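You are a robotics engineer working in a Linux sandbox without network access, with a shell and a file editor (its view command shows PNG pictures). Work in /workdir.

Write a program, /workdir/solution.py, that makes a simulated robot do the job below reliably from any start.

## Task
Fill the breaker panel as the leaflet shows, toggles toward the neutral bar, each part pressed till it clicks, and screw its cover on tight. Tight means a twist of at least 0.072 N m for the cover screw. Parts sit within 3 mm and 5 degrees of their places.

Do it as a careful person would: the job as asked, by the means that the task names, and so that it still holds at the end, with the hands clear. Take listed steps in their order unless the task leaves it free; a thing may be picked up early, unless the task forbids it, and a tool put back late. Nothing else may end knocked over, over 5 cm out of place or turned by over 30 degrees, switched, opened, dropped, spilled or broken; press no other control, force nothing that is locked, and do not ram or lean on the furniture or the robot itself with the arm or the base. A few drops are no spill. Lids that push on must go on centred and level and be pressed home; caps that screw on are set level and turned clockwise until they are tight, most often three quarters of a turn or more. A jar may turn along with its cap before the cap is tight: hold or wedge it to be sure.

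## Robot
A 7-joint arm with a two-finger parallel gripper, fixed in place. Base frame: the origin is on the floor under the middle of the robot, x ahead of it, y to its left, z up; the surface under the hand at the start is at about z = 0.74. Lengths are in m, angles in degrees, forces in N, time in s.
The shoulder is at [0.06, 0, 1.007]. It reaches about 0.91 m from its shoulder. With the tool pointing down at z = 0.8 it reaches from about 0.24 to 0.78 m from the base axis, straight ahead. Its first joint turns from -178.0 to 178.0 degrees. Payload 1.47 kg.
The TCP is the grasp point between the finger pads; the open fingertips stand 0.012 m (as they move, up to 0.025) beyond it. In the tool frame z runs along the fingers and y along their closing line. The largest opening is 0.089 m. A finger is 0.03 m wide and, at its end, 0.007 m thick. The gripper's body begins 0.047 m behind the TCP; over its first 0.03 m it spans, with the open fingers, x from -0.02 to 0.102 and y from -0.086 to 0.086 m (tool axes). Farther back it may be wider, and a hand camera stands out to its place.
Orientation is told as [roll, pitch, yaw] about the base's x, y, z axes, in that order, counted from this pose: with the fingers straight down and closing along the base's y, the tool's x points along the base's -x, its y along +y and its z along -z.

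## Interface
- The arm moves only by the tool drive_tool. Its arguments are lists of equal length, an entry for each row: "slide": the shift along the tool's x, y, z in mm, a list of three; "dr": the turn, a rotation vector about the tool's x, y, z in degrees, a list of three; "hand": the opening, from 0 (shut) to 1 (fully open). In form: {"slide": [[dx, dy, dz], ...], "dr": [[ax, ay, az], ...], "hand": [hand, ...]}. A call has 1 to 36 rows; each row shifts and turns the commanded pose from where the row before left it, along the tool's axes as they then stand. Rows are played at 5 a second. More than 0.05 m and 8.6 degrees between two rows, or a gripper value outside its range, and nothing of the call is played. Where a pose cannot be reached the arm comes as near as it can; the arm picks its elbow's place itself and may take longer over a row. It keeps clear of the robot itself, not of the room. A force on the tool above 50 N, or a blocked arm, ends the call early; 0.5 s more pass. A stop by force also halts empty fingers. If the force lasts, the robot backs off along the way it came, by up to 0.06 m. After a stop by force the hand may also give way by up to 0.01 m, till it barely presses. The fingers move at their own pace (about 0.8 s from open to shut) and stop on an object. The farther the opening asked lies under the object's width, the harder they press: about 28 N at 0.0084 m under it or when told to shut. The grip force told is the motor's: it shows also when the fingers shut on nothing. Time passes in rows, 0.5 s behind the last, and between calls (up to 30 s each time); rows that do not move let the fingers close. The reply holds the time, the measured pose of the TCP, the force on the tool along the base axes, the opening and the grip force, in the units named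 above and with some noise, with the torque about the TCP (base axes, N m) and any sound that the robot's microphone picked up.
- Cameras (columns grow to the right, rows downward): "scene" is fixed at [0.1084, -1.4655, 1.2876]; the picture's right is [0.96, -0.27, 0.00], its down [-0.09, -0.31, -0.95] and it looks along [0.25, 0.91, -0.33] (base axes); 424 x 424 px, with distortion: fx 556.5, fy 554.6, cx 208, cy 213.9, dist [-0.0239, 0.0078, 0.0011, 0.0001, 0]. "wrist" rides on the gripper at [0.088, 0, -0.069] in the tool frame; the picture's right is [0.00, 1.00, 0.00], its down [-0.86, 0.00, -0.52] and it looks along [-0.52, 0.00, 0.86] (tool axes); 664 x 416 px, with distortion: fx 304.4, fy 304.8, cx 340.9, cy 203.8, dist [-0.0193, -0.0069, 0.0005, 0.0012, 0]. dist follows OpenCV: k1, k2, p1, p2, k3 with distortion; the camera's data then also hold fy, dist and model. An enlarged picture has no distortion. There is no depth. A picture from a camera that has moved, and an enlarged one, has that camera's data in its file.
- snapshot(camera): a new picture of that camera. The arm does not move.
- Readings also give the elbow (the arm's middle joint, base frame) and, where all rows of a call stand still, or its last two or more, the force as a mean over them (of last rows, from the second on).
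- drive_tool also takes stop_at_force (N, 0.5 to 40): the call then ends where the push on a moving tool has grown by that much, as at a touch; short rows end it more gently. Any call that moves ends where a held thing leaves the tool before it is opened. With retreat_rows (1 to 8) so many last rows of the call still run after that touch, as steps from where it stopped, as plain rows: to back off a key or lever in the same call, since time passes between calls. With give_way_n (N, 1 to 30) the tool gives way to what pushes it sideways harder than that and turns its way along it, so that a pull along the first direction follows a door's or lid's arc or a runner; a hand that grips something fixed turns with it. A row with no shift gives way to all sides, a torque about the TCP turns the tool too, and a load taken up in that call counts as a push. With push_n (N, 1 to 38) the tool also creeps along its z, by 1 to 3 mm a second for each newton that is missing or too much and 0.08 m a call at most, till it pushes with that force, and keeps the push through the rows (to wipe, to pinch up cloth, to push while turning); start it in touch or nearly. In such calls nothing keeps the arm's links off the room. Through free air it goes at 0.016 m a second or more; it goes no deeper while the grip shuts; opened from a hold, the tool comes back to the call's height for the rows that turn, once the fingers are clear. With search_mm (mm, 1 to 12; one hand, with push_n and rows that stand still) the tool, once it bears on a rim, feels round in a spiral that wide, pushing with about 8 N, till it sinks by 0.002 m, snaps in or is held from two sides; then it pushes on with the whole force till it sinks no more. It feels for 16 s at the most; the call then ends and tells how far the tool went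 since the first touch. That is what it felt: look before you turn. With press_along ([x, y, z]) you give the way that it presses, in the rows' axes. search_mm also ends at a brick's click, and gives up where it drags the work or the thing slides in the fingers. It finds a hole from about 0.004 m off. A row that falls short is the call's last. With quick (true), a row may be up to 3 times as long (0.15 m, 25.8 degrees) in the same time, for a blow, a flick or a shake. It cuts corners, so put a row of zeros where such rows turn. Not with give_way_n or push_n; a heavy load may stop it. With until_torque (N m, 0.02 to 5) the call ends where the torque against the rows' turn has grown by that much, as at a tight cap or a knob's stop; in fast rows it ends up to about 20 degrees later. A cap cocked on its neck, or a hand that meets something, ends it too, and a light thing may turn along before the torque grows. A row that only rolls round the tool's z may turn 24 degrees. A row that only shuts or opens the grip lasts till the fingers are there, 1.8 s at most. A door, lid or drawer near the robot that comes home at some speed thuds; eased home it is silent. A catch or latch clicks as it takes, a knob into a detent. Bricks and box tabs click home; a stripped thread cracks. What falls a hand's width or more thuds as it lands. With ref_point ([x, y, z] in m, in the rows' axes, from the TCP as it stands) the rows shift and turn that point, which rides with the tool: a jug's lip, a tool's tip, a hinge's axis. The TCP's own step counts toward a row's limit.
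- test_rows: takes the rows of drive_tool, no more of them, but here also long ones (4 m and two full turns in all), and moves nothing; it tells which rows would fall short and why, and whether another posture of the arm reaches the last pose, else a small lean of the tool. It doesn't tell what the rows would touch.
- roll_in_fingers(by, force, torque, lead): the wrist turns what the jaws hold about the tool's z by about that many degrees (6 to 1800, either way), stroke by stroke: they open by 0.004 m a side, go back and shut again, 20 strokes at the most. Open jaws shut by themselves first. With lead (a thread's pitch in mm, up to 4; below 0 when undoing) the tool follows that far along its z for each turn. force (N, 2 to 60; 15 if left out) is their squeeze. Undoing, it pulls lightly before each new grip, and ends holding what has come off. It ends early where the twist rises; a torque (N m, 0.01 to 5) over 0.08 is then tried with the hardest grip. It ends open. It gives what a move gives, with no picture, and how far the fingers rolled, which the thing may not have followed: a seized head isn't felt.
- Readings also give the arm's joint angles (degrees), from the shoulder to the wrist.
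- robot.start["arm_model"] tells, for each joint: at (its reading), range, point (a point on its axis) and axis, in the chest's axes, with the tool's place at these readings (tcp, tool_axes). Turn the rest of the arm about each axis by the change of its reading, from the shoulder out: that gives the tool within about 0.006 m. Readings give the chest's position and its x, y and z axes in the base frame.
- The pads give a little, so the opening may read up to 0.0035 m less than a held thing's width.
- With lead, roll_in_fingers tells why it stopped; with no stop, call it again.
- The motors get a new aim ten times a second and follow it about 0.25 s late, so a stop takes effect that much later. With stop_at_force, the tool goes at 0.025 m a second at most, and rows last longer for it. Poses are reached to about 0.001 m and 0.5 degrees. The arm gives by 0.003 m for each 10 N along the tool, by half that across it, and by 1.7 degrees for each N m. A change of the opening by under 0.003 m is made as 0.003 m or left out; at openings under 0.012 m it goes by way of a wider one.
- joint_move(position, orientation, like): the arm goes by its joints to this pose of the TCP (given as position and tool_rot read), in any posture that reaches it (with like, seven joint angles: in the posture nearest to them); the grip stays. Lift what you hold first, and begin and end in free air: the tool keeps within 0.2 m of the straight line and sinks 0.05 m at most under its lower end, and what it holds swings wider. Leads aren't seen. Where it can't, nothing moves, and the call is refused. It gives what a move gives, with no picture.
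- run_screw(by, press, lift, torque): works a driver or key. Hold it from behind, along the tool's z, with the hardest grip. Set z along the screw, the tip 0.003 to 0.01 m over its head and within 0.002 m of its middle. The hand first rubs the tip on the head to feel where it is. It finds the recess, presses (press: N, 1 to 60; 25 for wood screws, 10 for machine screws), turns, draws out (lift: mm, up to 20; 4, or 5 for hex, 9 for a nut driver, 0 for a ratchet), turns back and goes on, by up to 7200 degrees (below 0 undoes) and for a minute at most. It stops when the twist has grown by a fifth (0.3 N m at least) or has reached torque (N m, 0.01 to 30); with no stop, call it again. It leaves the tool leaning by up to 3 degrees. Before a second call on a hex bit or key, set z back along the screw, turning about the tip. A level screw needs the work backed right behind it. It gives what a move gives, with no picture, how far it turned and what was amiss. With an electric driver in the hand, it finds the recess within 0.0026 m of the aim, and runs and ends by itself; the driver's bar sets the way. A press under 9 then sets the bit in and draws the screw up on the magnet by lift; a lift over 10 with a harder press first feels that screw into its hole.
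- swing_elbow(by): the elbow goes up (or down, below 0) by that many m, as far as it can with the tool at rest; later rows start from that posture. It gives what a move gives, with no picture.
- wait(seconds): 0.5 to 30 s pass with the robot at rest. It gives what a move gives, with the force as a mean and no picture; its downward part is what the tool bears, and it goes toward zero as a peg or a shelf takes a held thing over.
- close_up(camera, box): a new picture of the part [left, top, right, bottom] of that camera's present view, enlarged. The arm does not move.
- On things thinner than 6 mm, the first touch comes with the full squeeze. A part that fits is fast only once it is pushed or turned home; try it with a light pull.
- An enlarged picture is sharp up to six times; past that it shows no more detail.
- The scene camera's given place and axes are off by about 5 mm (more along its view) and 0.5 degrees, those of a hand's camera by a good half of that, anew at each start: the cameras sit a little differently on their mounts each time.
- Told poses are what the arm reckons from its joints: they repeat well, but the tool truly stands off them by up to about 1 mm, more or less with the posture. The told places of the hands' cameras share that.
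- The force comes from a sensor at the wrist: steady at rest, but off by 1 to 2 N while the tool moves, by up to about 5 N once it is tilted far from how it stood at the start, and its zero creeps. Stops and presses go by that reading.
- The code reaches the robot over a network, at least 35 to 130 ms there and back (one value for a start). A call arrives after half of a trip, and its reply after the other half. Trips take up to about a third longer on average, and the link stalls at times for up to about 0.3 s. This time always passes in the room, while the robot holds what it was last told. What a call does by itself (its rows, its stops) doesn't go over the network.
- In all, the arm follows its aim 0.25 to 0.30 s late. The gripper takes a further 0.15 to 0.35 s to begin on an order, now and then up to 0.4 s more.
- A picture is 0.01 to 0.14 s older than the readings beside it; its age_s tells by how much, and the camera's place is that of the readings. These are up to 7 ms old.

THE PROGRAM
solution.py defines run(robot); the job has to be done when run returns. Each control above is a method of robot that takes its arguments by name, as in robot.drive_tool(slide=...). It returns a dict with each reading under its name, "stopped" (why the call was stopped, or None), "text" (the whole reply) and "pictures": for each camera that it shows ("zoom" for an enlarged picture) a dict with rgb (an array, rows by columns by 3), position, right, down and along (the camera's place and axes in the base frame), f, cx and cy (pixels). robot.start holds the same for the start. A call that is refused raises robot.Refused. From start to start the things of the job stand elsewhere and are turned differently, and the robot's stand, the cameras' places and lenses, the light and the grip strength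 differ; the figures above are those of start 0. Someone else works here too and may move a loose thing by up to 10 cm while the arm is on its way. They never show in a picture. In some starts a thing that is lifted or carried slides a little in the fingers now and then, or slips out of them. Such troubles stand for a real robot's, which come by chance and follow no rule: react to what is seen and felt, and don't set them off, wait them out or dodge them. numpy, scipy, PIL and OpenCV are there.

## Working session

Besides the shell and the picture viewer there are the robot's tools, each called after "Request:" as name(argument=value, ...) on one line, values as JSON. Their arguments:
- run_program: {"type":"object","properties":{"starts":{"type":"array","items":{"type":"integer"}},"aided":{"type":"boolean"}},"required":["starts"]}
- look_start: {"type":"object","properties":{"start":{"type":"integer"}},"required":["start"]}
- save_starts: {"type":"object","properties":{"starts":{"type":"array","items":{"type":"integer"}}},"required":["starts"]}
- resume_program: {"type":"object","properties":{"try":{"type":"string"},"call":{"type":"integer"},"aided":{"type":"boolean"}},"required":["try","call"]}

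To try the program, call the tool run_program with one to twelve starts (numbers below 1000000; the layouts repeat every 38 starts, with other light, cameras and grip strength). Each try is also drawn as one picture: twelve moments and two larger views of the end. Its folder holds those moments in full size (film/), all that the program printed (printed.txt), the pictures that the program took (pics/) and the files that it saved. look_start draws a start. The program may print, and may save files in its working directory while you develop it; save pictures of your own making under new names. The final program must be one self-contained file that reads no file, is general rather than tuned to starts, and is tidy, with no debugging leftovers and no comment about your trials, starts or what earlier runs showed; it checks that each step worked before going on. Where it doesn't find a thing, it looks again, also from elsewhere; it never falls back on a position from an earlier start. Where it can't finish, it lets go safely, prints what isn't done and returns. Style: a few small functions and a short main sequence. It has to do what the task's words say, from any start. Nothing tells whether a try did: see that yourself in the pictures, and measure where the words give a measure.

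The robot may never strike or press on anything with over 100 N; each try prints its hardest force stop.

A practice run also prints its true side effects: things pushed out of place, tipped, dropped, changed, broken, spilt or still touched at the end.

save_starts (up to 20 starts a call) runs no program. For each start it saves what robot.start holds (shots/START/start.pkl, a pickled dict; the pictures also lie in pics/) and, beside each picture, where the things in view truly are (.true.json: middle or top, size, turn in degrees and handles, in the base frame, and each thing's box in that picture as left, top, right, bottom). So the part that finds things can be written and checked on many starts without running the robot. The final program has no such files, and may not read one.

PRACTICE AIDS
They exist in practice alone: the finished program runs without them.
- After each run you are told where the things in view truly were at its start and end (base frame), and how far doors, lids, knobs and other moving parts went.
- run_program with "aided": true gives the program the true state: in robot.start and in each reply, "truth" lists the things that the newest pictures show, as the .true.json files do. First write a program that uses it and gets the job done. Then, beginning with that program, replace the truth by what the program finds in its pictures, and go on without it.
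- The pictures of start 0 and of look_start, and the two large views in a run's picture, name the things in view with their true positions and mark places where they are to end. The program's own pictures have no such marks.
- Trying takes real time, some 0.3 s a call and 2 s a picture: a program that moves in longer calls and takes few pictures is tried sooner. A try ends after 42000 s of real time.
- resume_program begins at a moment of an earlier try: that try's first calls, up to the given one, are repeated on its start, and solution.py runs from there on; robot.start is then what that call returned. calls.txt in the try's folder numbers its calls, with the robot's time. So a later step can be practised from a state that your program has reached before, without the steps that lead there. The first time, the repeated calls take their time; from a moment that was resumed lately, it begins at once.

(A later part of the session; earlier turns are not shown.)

View /tmp/a.png

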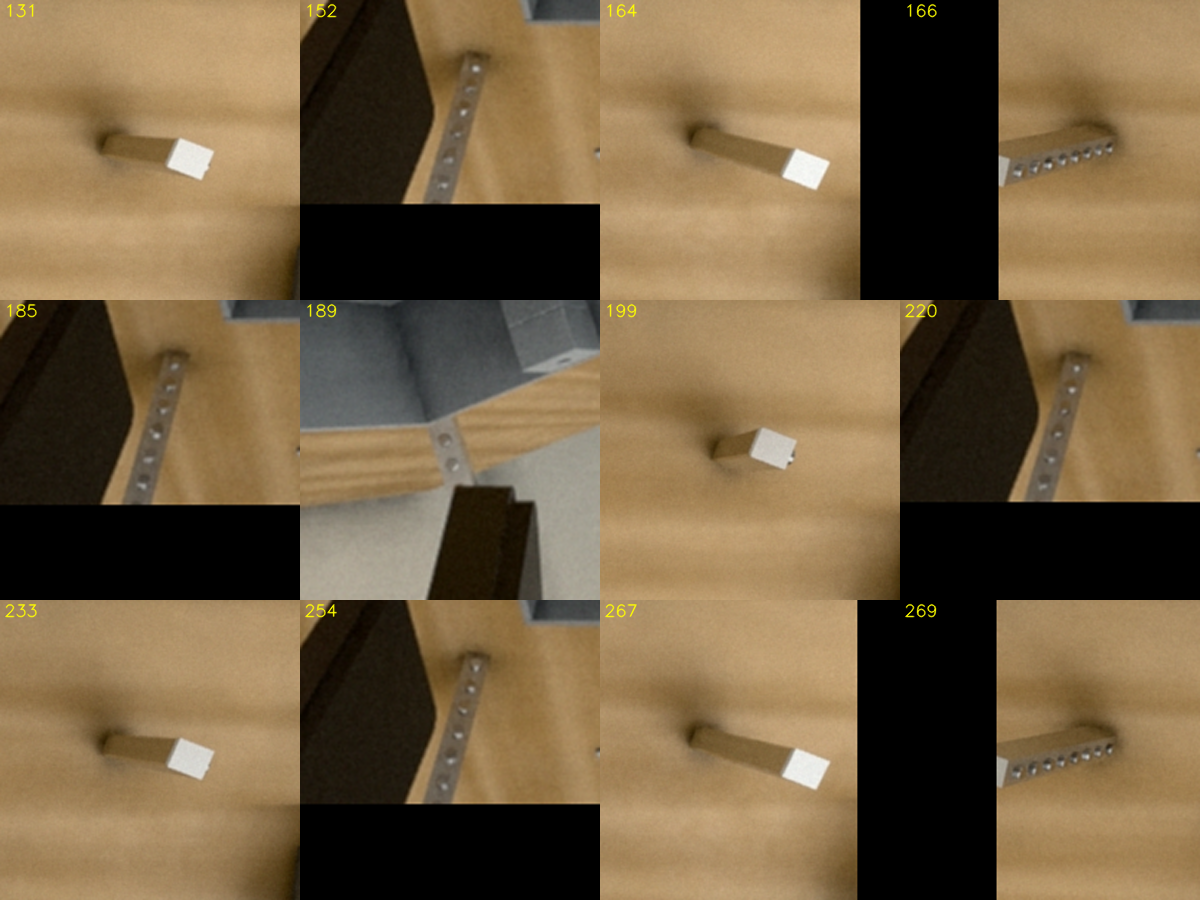

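```bash
cd /workdir && wc -l src/*.py && cat build.sh && ls dev runs | head -80
```

```text
  104 src/a_geom.py
  230 src/b_shapes.py
  493 src/c_vision.py
   93 src/cc_stray.py
  235 src/d_arm.py
  173 src/e_bench.py
  375 src/f_handling.py
  240 src/g_job.py
 1943 total
#!/bin/sh
# build.sh [extra files]: concatenates src/*.py and the extras into solution.py
cat src/*.py "$@" > solution.py
python3 -m py_compile solution.py
dev:
F
arm1.py
base0.py
box.sh
calib.pkl
ctx.sh
debug.py
exp0.py
exp1.py
full.py
kin0.py
lib.py
look0.py
m1.py
m10.py
m11.py
m2.py
m3.py
m4.py
m5.py
m6.py
m7.py
m8.py
m9.py
meas1.py
meas2.py
mont.py
panels.pkl
scenes.pkl
show.py
sub.py
survey.py
t_box.py
t_c.py
t_chg.py
t_cov.py
t_dims.py
t_far.py
t_hand.py
t_mc.py
t_mem.py
t_near.py
t_panel.py
t_plan.py
t_scr.py
t_screw.py
t_sp.py
t_spot.py
t_stray.py
t_sv.py
t_sw.py
t_tog.py
t_tq.py
t_way.py
t_ways.py
tr.sh
util.py
x.py

runs:
002_start1
003_start0
004_start4
005_start9
006_start0
007_start9
008_start9
009_start9
010_start9
011_start9
012_start9
013_start9
014_start9
015_start9
016_start9
017_start14
017_start4
018_start14
019_start0
```

```bash
cd /workdir && cat src/b_shapes.py && cat src/cc_stray.py
```

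```text
# ---------------------------------------------------------------- shapes

def pieces(lines, length):
    """Cuts lines into pieces; gives their middles, half lengths as vectors and line numbers."""
    way = lines[:, 1] - lines[:, 0]
    count = np.ceil(np.linalg.norm(way, axis=1) / length).astype(int)
    line = np.repeat(np.arange(len(lines)), count)
    part = (np.concatenate([np.arange(n) for n in count]) + 0.5) / count[line]
    return lines[line, 0] + way[line] * part[:, None], way[line] / count[line, None] / 2, line


class Solid:
    """A convex body with its face planes and its edges."""

    def __init__(self, corners, dark=False):
        self.corners, self.dark = np.array(corners, float), dark
        hull = ConvexHull(self.corners)
        self.planes = np.unique(hull.equations.round(5), axis=0)
        self.faces, self.outward = self.corners[hull.simplices], hull.equations[:, :3]
        ends, normals = [], []
        for i, neighbours in enumerate(hull.neighbors):
            for k, j in enumerate(neighbours):
                if j > i and hull.equations[i, :3] @ hull.equations[j, :3] < 0.9999:
                    ends.append(self.corners[np.delete(hull.simplices[i], k)])
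                    normals.append(hull.equations[[i, j], :3])
        self.ends, self.normals = np.array(ends), np.array(normals)
        spacing = 6 if np.ptp(self.corners, axis=0).max() > 31 else 2.5
        self.points = np.vstack([self.corners, pieces(self.ends, spacing)[0]])


class Shape:
    """Solids, and the lines to look for if these are not the solids' own edges."""

    def __init__(self, solids, lines=None):
        self.solids, self.lines = solids, None if lines is None else np.array(lines, float)
        self.corners = np.vstack([s.corners for s in solids])
        self.middle = (self.corners.min(0) + self.corners.max(0)) / 2
        self.radius = np.linalg.norm(self.corners - self.middle, axis=1).max()
        self.planes = np.vstack([s.planes for s in solids])
        self.firsts = np.cumsum([0] + [len(s.planes) for s in solids[:-1]])
        self.ends = np.vstack([s.ends for s in solids])
        self.normals = np.vstack([s.normals for s in solids])
        self.points = np.vstack([s.points for s in solids])

    def distance(self, points):
        """How far each point lies outside, at least."""
        heights = points @ self.planes[:, :3].T + self.planes[:, 3]
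        return np.maximum.reduceat(heights, self.firsts, axis=1).min(1)

    def screen(self, points, eye):
        """At what share of its way to the eye each point gets past this shape; 0 if that is not in the way."""
        height = points @ self.planes[:, :3].T + self.planes[:, 3] + 0.25
        rise = (eye - points) @ self.planes[:, :3].T + 1e-9
        enter = np.maximum.reduceat(np.where(rise < 0, -height / rise, 0), self.firsts, axis=1)
        leave = np.minimum.reduceat(np.where(rise > 0, -height / rise, 1), self.firsts, axis=1)
        return np.where(np.maximum(enter, 0) < np.minimum(leave, 1), leave, 0).max(1)

    def skin(self):
        """Places spread evenly over the surface, from the middle; their normals, and which of them are dark."""
        rng = np.random.default_rng(0)
        faces = np.vstack([s.faces for s in self.solids])
        normals = np.vstack([s.outward for s in self.solids])
        dark = np.concatenate([[s.dark] * len(s.faces) for s in self.solids])
        areas = np.linalg.norm(np.cross(faces[:, 1] - faces[:, 0], faces[:, 2] - faces[:, 0]), axis=1).cumsum()
        face = np.searchsorted(areas, np.linspace(0, areas[-1], 400))
        places = np.einsum("pc,pck->pk", rng.dirichlet([1, 1, 1], len(face)), faces[face])
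        bare = self.distance(places + normals[face]) > 0.2
        return places[bare] - self.middle, normals[face][bare], dark[face][bare].astype(int)

    def outline(self, eye):
        """The lines that show from the eye: creases and contours."""
        if self.lines is not None:
            return self.lines
        facing = np.einsum("efk,ek->ef", self.normals, eye - self.ends[:, 0]) > 0
        crease = (self.normals[:, 0] * self.normals[:, 1]).sum(1) < 0.9
        return self.ends[(facing[:, 0] != facing[:, 1]) | (facing[:, 0] & crease)]


def cuboid(x, y, z, dark=False):
    """Each extent is a pair of limits, or one number for as much to either side."""
    return Solid(list(itertools.product(*[(-e, e) if np.isscalar(e) else e for e in (x, y, z)])), dark)


def ring(radius, z, x=0.0, y=0.0, n=16):
    angles = np.arange(n) * 2 * np.pi / n
    return np.c_[x + radius * np.cos(angles), y + radius * np.sin(angles), np.full(n, z)]


def lathe(*profile, n=16):
    return Solid(np.vstack([ring(radius, z, n=n) for radius, z in profile]))


def loop(corners):
    return list(zip(corners, np.roll(corners, 1, axis=0)))


def rectangle(x, y, z):
    return np.array([[x[0], y[0], z], [x[1], y[0], z], [x[1], y[1], z], [x[0], y[1], z]], float)


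# The panel's frame lies on the table under the middle socket: x away from the neutral bar, y along the row.
LEAFLET_ORDER = ("blue", "red", "green", "white", "red", "blue", "red")
SLOTS = 25.4 * np.arange(3, -4, -1)
FLOOR, SOCKET, RIM, LID, POST, TROUGH = 4.7, 6.5, 52.0, 55.0, 109.0, -78.0
CONTACTS = [rectangle((-15, 15), (y - 6, y + 6), SOCKET) for y in SLOTS]
PANEL = Shape(
    [cuboid((-120, -117), 125, (0, RIM)), cuboid((67, 70), 125, (0, RIM)),
     cuboid((-120, 70), (122, 125), (0, RIM)), cuboid((-120, 70), (-125, -122), (0, RIM)),
     cuboid(11, (98, 122), (0, RIM)), cuboid(11, (-122, -98), (0, RIM)),
     cuboid((-120, 70), 125, (0, FLOOR)), cuboid(32, 88.5, (0, SOCKET - 0.1)),
     cuboid((30.2, 32), 88.5, (0, 12.8)), cuboid((-32, -30.2), 88.5, (0, 12.8)),
     *[cuboid(32, np.clip((y - 2, y + 2), -88.5, 88.5), (0, 12.8)) for y in 25.4 * np.arange(-3.5, 4)],
     cuboid((TROUGH - 9.5, TROUGH + 9.5), 53, (0, 25.4)),
     cuboid((-36, -14), (125, 146), (0, 12)), cuboid((-36, -14), (-146, -125), (0, 12))],
    [line for corners in CONTACTS + [rectangle((-11, 11), (y - 11, y + 11), RIM) for y in (POST, -POST)]
     for line in loop(corners)])

# The cover's frame is the panel's when it is on, lifted to the rim.
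LABELS = [rectangle((27.5, 44), (y - 10.7, y + 10.7), 3.1) for y in SLOTS]
HANDLE = -37.0
COVER = Shape(
    [cuboid((-120, -20), 125, (0, 3)), cuboid((20, 70), 125, (0, 3)),
     cuboid(20, (89.7, 125), (0, 3)), cuboid(20, (-125, -89.7), (0, 3)),
     cuboid((HANDLE - 6, HANDLE + 6), 24, (3, 21), dark=True)],
    [line for corners in LABELS + [rectangle((-119.7, 70), (-124.8, 124.8), 3),
                                   rectangle((-20, 20), (-89.7, 89.7), 3)]
     for line in loop(corners)])

# A breaker stands on its frame's origin as in the panel, its toggle toward -x.
BLANK = Shape([cuboid(29.5, 9.3, (0, 6.3), dark=True), cuboid(35.6, 11.9, (6.3, 30), dark=True),
               cuboid(35.6, 11.9, (30, 44.9)),
               Solid(np.vstack([rectangle((-x, x), (-y, y), z)
                                for x, y, z in ((19, 12.25, 44.9), (19, 12.25, 59.5), (17.5, 10.75, 61))]))])
BREAKER = Shape(BLANK.solids + [Solid([[x + lean, y, z] for x in (-8.3, -2.3) for y in (-5.6, 5.6)
                                       for lean, z in ((0, 61), (-4.1, 70.8))], dark=True)])
ROW = Shape([Solid(at(shift(0, y, SOCKET), solid.corners)) for colour, y in zip(LEAFLET_ORDER, SLOTS)
             for solid in (BLANK if colour == "white" else BREAKER).solids[1:]])
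BAR = Shape([cuboid(6, 50, 8)] + [Solid(np.vstack([ring(2.7, z, y=y, n=8) for z in (8, 11)]))
                                  for y in 12.0 * np.arange(-3.5, 4)])
# A screw's frame lies in the middle of its head, the shank along -z.
SCREW = Shape([lathe((4.5, -2), (4.5, 0.8), (3.5, 2)), lathe((1.6, -16), (2.4, -15.2), (2.4, -2))])
LEAFLET = Shape([Solid([[x, y, z] for y in (-210, 210) for x, z in ((0, 0), (153, 265), (158, 265), (193, 0))])],
                loop(np.array([[0, -210, 1], [0, 210, 1], [153, 210, 265], [153, -210, 265]])))

Kind = collections.namedtuple("Kind", "shape colour rests")
UPRIGHT, ON_SIDE, LYING, ON_HEAD = [np.eye(4)], [turn(x=90), turn(x=-90)], turn(y=80), turn(y=180)
KINDS = {"leaflet": Kind(LEAFLET, "white", UPRIGHT), "cover": Kind(COVER, "white", UPRIGHT),
         **{colour: Kind(BREAKER, colour, UPRIGHT + ON_SIDE) for colour in ("red", "blue", "green")},
         "white": Kind(BLANK, "white", UPRIGHT + ON_SIDE),
         "bar": Kind(BAR, "white", [turn(y=roll) for roll in (0, 90, -90, 180)]),
         "screw": Kind(SCREW, "white", [LYING])}
WRIST = Shape([lathe((30, -55), (55, -25), (55, 25), (30, 55), n=6)])


@functools.lru_cache(maxsize=None)
def hand_shape(opening):
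    """The gripper with its camera and the last link, in the tool frame."""
    half, tip = opening / 2, tip_reach(opening)
    solids = [Solid([[x * s, y, z] for s in (1, -1) for y in (53, -53) for x, z in ((24, -43), (38, -150))]),
              cuboid((-58, -30), 20, (-122, -78)), lathe((45, -150), (45, -295), n=8),
              Solid([[x, y, z] for y in (14, -14) for x, z in ((74, -78), (95, -58), (108, -85), (35, -128))])]
    for s in (1, -1):
        knuckle = (half, tip - 53), (half + 32, tip - 53)
        links = (*knuckle, (half + 13, tip - 39)), (*knuckle, (56 + 0.74 * half, -33 - 0.66 * half), (50, -92))
        solids += [cuboid(15, sorted((s * half, s * (half + 7))), (tip - 10, tip)),
                   cuboid(15, sorted((s * half, s * (half + 13))), (tip - 50, tip - 10)),
                   *[Solid([[x, s * y, z] for x in (8, -8) for y, z in link]) for link in links]]
    return Shape(solids)


class Thing:
    """A shape at a pose; it is stray if it does not lie flat on the table."""

    def __init__(self, kind, shape, pose, stray=False):
        self.kind, self.shape, self.pose, self.stray = kind, shape, pose, stray

    @property
    def middle(self):
        return at(self.pose, self.shape.middle)

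    @property
    def corners(self):
        return at(self.pose, self.shape.corners)

    @property
    def lowest(self):
        return self.corners[:, 2].min()

    def moved(self, by):
        return Thing(self.kind, self.shape, by @ self.pose)

    def nudged(self, six, axes=np.eye(4)):
        """The thing shifted along the axes and turned about them at its middle."""
        pivot = shift(*self.middle - axes[:3, 3]) @ axes
        return self.moved(pivot @ motion(six) @ inv(pivot))

    def turned(self, angle):
        return self.nudged((0, 0, 0, 0, 0, angle))


def resting(kind, rest, place):
    """A thing that lies turned by rest, its middle over the place."""
    shape = KINDS[kind].shape
    lowest = np.r_[at(rest, shape.middle)[:2], at(rest, shape.corners)[:, 2].min()]
    return Thing(kind, shape, shift(*place - lowest) @ rest)


def hand_at(pose, opening):
    return Thing("hand", hand_shape(round(opening)), pose)


def hidden(points, eye, things):
    """Which of the points have one of the things between them and the eye."""
    screens = [thing.shape.screen(at(inv(thing.pose), points), at(inv(thing.pose), eye)) for thing in things]
    return sum(screens, np.zeros(len(points))) > 0


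def clearance(mover, obstacles, enough=30.0, table=True):
    """The least gap between a thing and the table or the obstacles, if it is less than enough."""
    points = at(mover.pose, mover.shape.points)
    least = min(enough, points[:, 2].min() - TABLE) if table else enough
    for other in obstacles:
        near = np.linalg.norm(points - other.middle, axis=1) < other.shape.radius + enough
        if near.any():
            least = min(least, other.shape.distance(at(inv(other.pose), points[near])).min(),
                        mover.shape.distance(at(inv(mover.pose) @ other.pose, other.shape.corners)).min())
    return least


# ---------------------------------------------------------------- things that fell

TWINS = {BREAKER: [np.eye(4), turn(z=180)], BAR: KINDS["bar"].rests}


class Evidence:
    """For every other pixel of a view: how high the known things stand, and what speaks for a light or a dark part."""

    def __init__(self, view, earlier, colour, known):
        self.view, pixels = view, np.mgrid[:view.size[1]:2, :view.size[0]:2][::-1].transpose(1, 2, 0)
        self.ground = view.ground(pixels, TABLE)
        self.relief = np.full(pixels.shape[:2], TABLE)
        for thing in known:
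            mask, back = view.cover([thing])[::2, ::2], inv(thing.pose)
            if mask.any():
                share = thing.shape.screen(at(back, self.ground[mask]), at(back, view.eye))
                self.relief[mask] = np.maximum(self.relief[mask], TABLE + share * (view.eye[2] - TABLE))
        was = np.median(view.smooth, axis=(0, 1))
        if earlier:
            was = earlier.sample(earlier.smooth, earlier.pixels(view.ground(pixels, TABLE + 15)))
        rise = np.log((view.smooth[::2, ::2] + 25) / (was + 25))
        tones = {name: tone[::2, ::2] for name, tone in view.tones.items()}
        pale = ramp(rise[..., 2], 0.12, 0.3) * (tones["white"] + tones["wood"]) * (was.min(-1) > 0)
        light = pale if colour == "white" else tones[colour]
        dark = tones["dark"] * ramp(np.abs(rise).max(2), 0.15, 0.4)
        self.free = view.free[::2, ::2] & ~view.cover([t for t in known if t.shape is not PANEL], 1)[::2, ::2]
        self.signs = np.stack([light - 0.7 * (1 - light), 0.2 * dark - 0.7 * (1 - tones["dark"])])
        self.signs = np.minimum(self.signs, self.free) * view.free[::2, ::2]

    def guesses(self, count, near, reach, rng):
        """Places near a spot that lie on the rays through pixels of the light part."""
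        ground, relief = (values[self.signs[0] > 0.5] for values in (self.ground, self.relief))
        if not len(ground):
            return ground
        some = rng.integers(len(ground), size=count)
        share = (relief[some] - TABLE + rng.uniform(0, 80, count)) / (self.view.eye[2] - TABLE)
        places = ground[some] + share[:, None] * (self.view.eye - ground[some])
        return places[np.linalg.norm((places - near)[:, :2], axis=1) < reach]

    def support(self, points, normals, dark):
        """How far the view speaks for each of many surfaces."""
        cells = (self.view.pixels(points) / 2 + 0.5).astype(int)
        inside = np.clip(cells, 0, np.array(self.relief.shape[::-1]) - 1)
        column, row = inside[..., 0], inside[..., 1]
        rays = self.view.eye - points
        facing = np.maximum(np.einsum("tpk,tpk->tp", normals, rays), 0) / np.linalg.norm(rays, axis=2)
        shown = (cells == inside).all(2) & (points[..., 2] > self.relief[row, column] - 2)
        return (self.signs[dark, row, column] * facing * shown).mean(1)


def likeliest_poses(evidences, shape, middles, rng):
    """Tries many ways for a shape to lie round the middles and betters the best; gives poses and their support."""
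    places, normals, dark = shape.skin

    def support(middles, turns):
        axes = turns.as_matrix().transpose(0, 2, 1)
        points = places @ axes + middles[:, None]
        return 4 * np.mean([e.support(points, normals @ axes, dark) for e in evidences], axis=0)

    turns = Rotation.random(len(middles), rng)
    if shape is COVER:
        turns = Rotation.from_euler("zxy", rng.uniform(-1, 1, (len(middles), 3)) * [180, 25, 25], degrees=True)
    scores = np.concatenate([support(middles[n:n + 900], turns[n:n + 900]) for n in range(0, len(middles), 900)])
    for count, spread in zip(np.geomspace(300, 4, 24).astype(int), np.geomspace(0.25, 0.025, 24)):
        best = np.argsort(-scores)[:count].repeat(900 // count)
        noise = rng.normal(0, spread, (len(best), 6)) * (np.arange(len(best)) % (900 // count) > 0)[:, None]
        middles = middles[best] + 0.6 * shape.radius * noise[:, :3]
        turns = Rotation.from_rotvec(noise[:, 3:]) * turns[best]
        scores = support(middles, turns)
        fittest = scores.reshape(count, -1).argmax(1) + np.arange(count) * (900 // count)
        middles, turns, scores = middles[fittest], turns[fittest], scores[fittest]
    return [(shift(*middle) @ turn(*rotation) @ shift(*-shape.middle), score)
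            for middle, rotation, score in zip(middles, turns.as_rotvec(degrees=True), scores)]


def fallen(views, earlier, kind, known, near, reach):
    """A thing of a kind within reach of a spot, however it lies, or None; earlier views show the place without it."""
    shape, colour, _ = KINDS[kind]
    rng, evidences = np.random.default_rng(0), [Evidence(v, old, colour, known) for v, old in zip(views, earlier)]
    best, most, spans = None, 1.35, np.array([6, 3, 1.5, 1]) * (1 + (shape is COVER))
    for wider in (1, 1, 1.7, 1.7):
        middles = np.vstack([e.guesses(6000 // len(views), near, wider * reach, rng) for e in evidences])
        for pose, support in likeliest_poses(evidences, shape, middles, rng) if len(middles) > 300 else []:
            for twin in TWINS.get(shape, UPRIGHT):
                thing = Thing(kind, shape, pose @ twin, stray=True)
                quality = fit(thing, views, (5, 5, 5, 8, 8, 8), known, spans)
                if support + 2 * quality > most and clearance(thing, known) > -6:
                    best, most = thing, support + 2 * quality
        if most > 1.9:
            break
    return best
```

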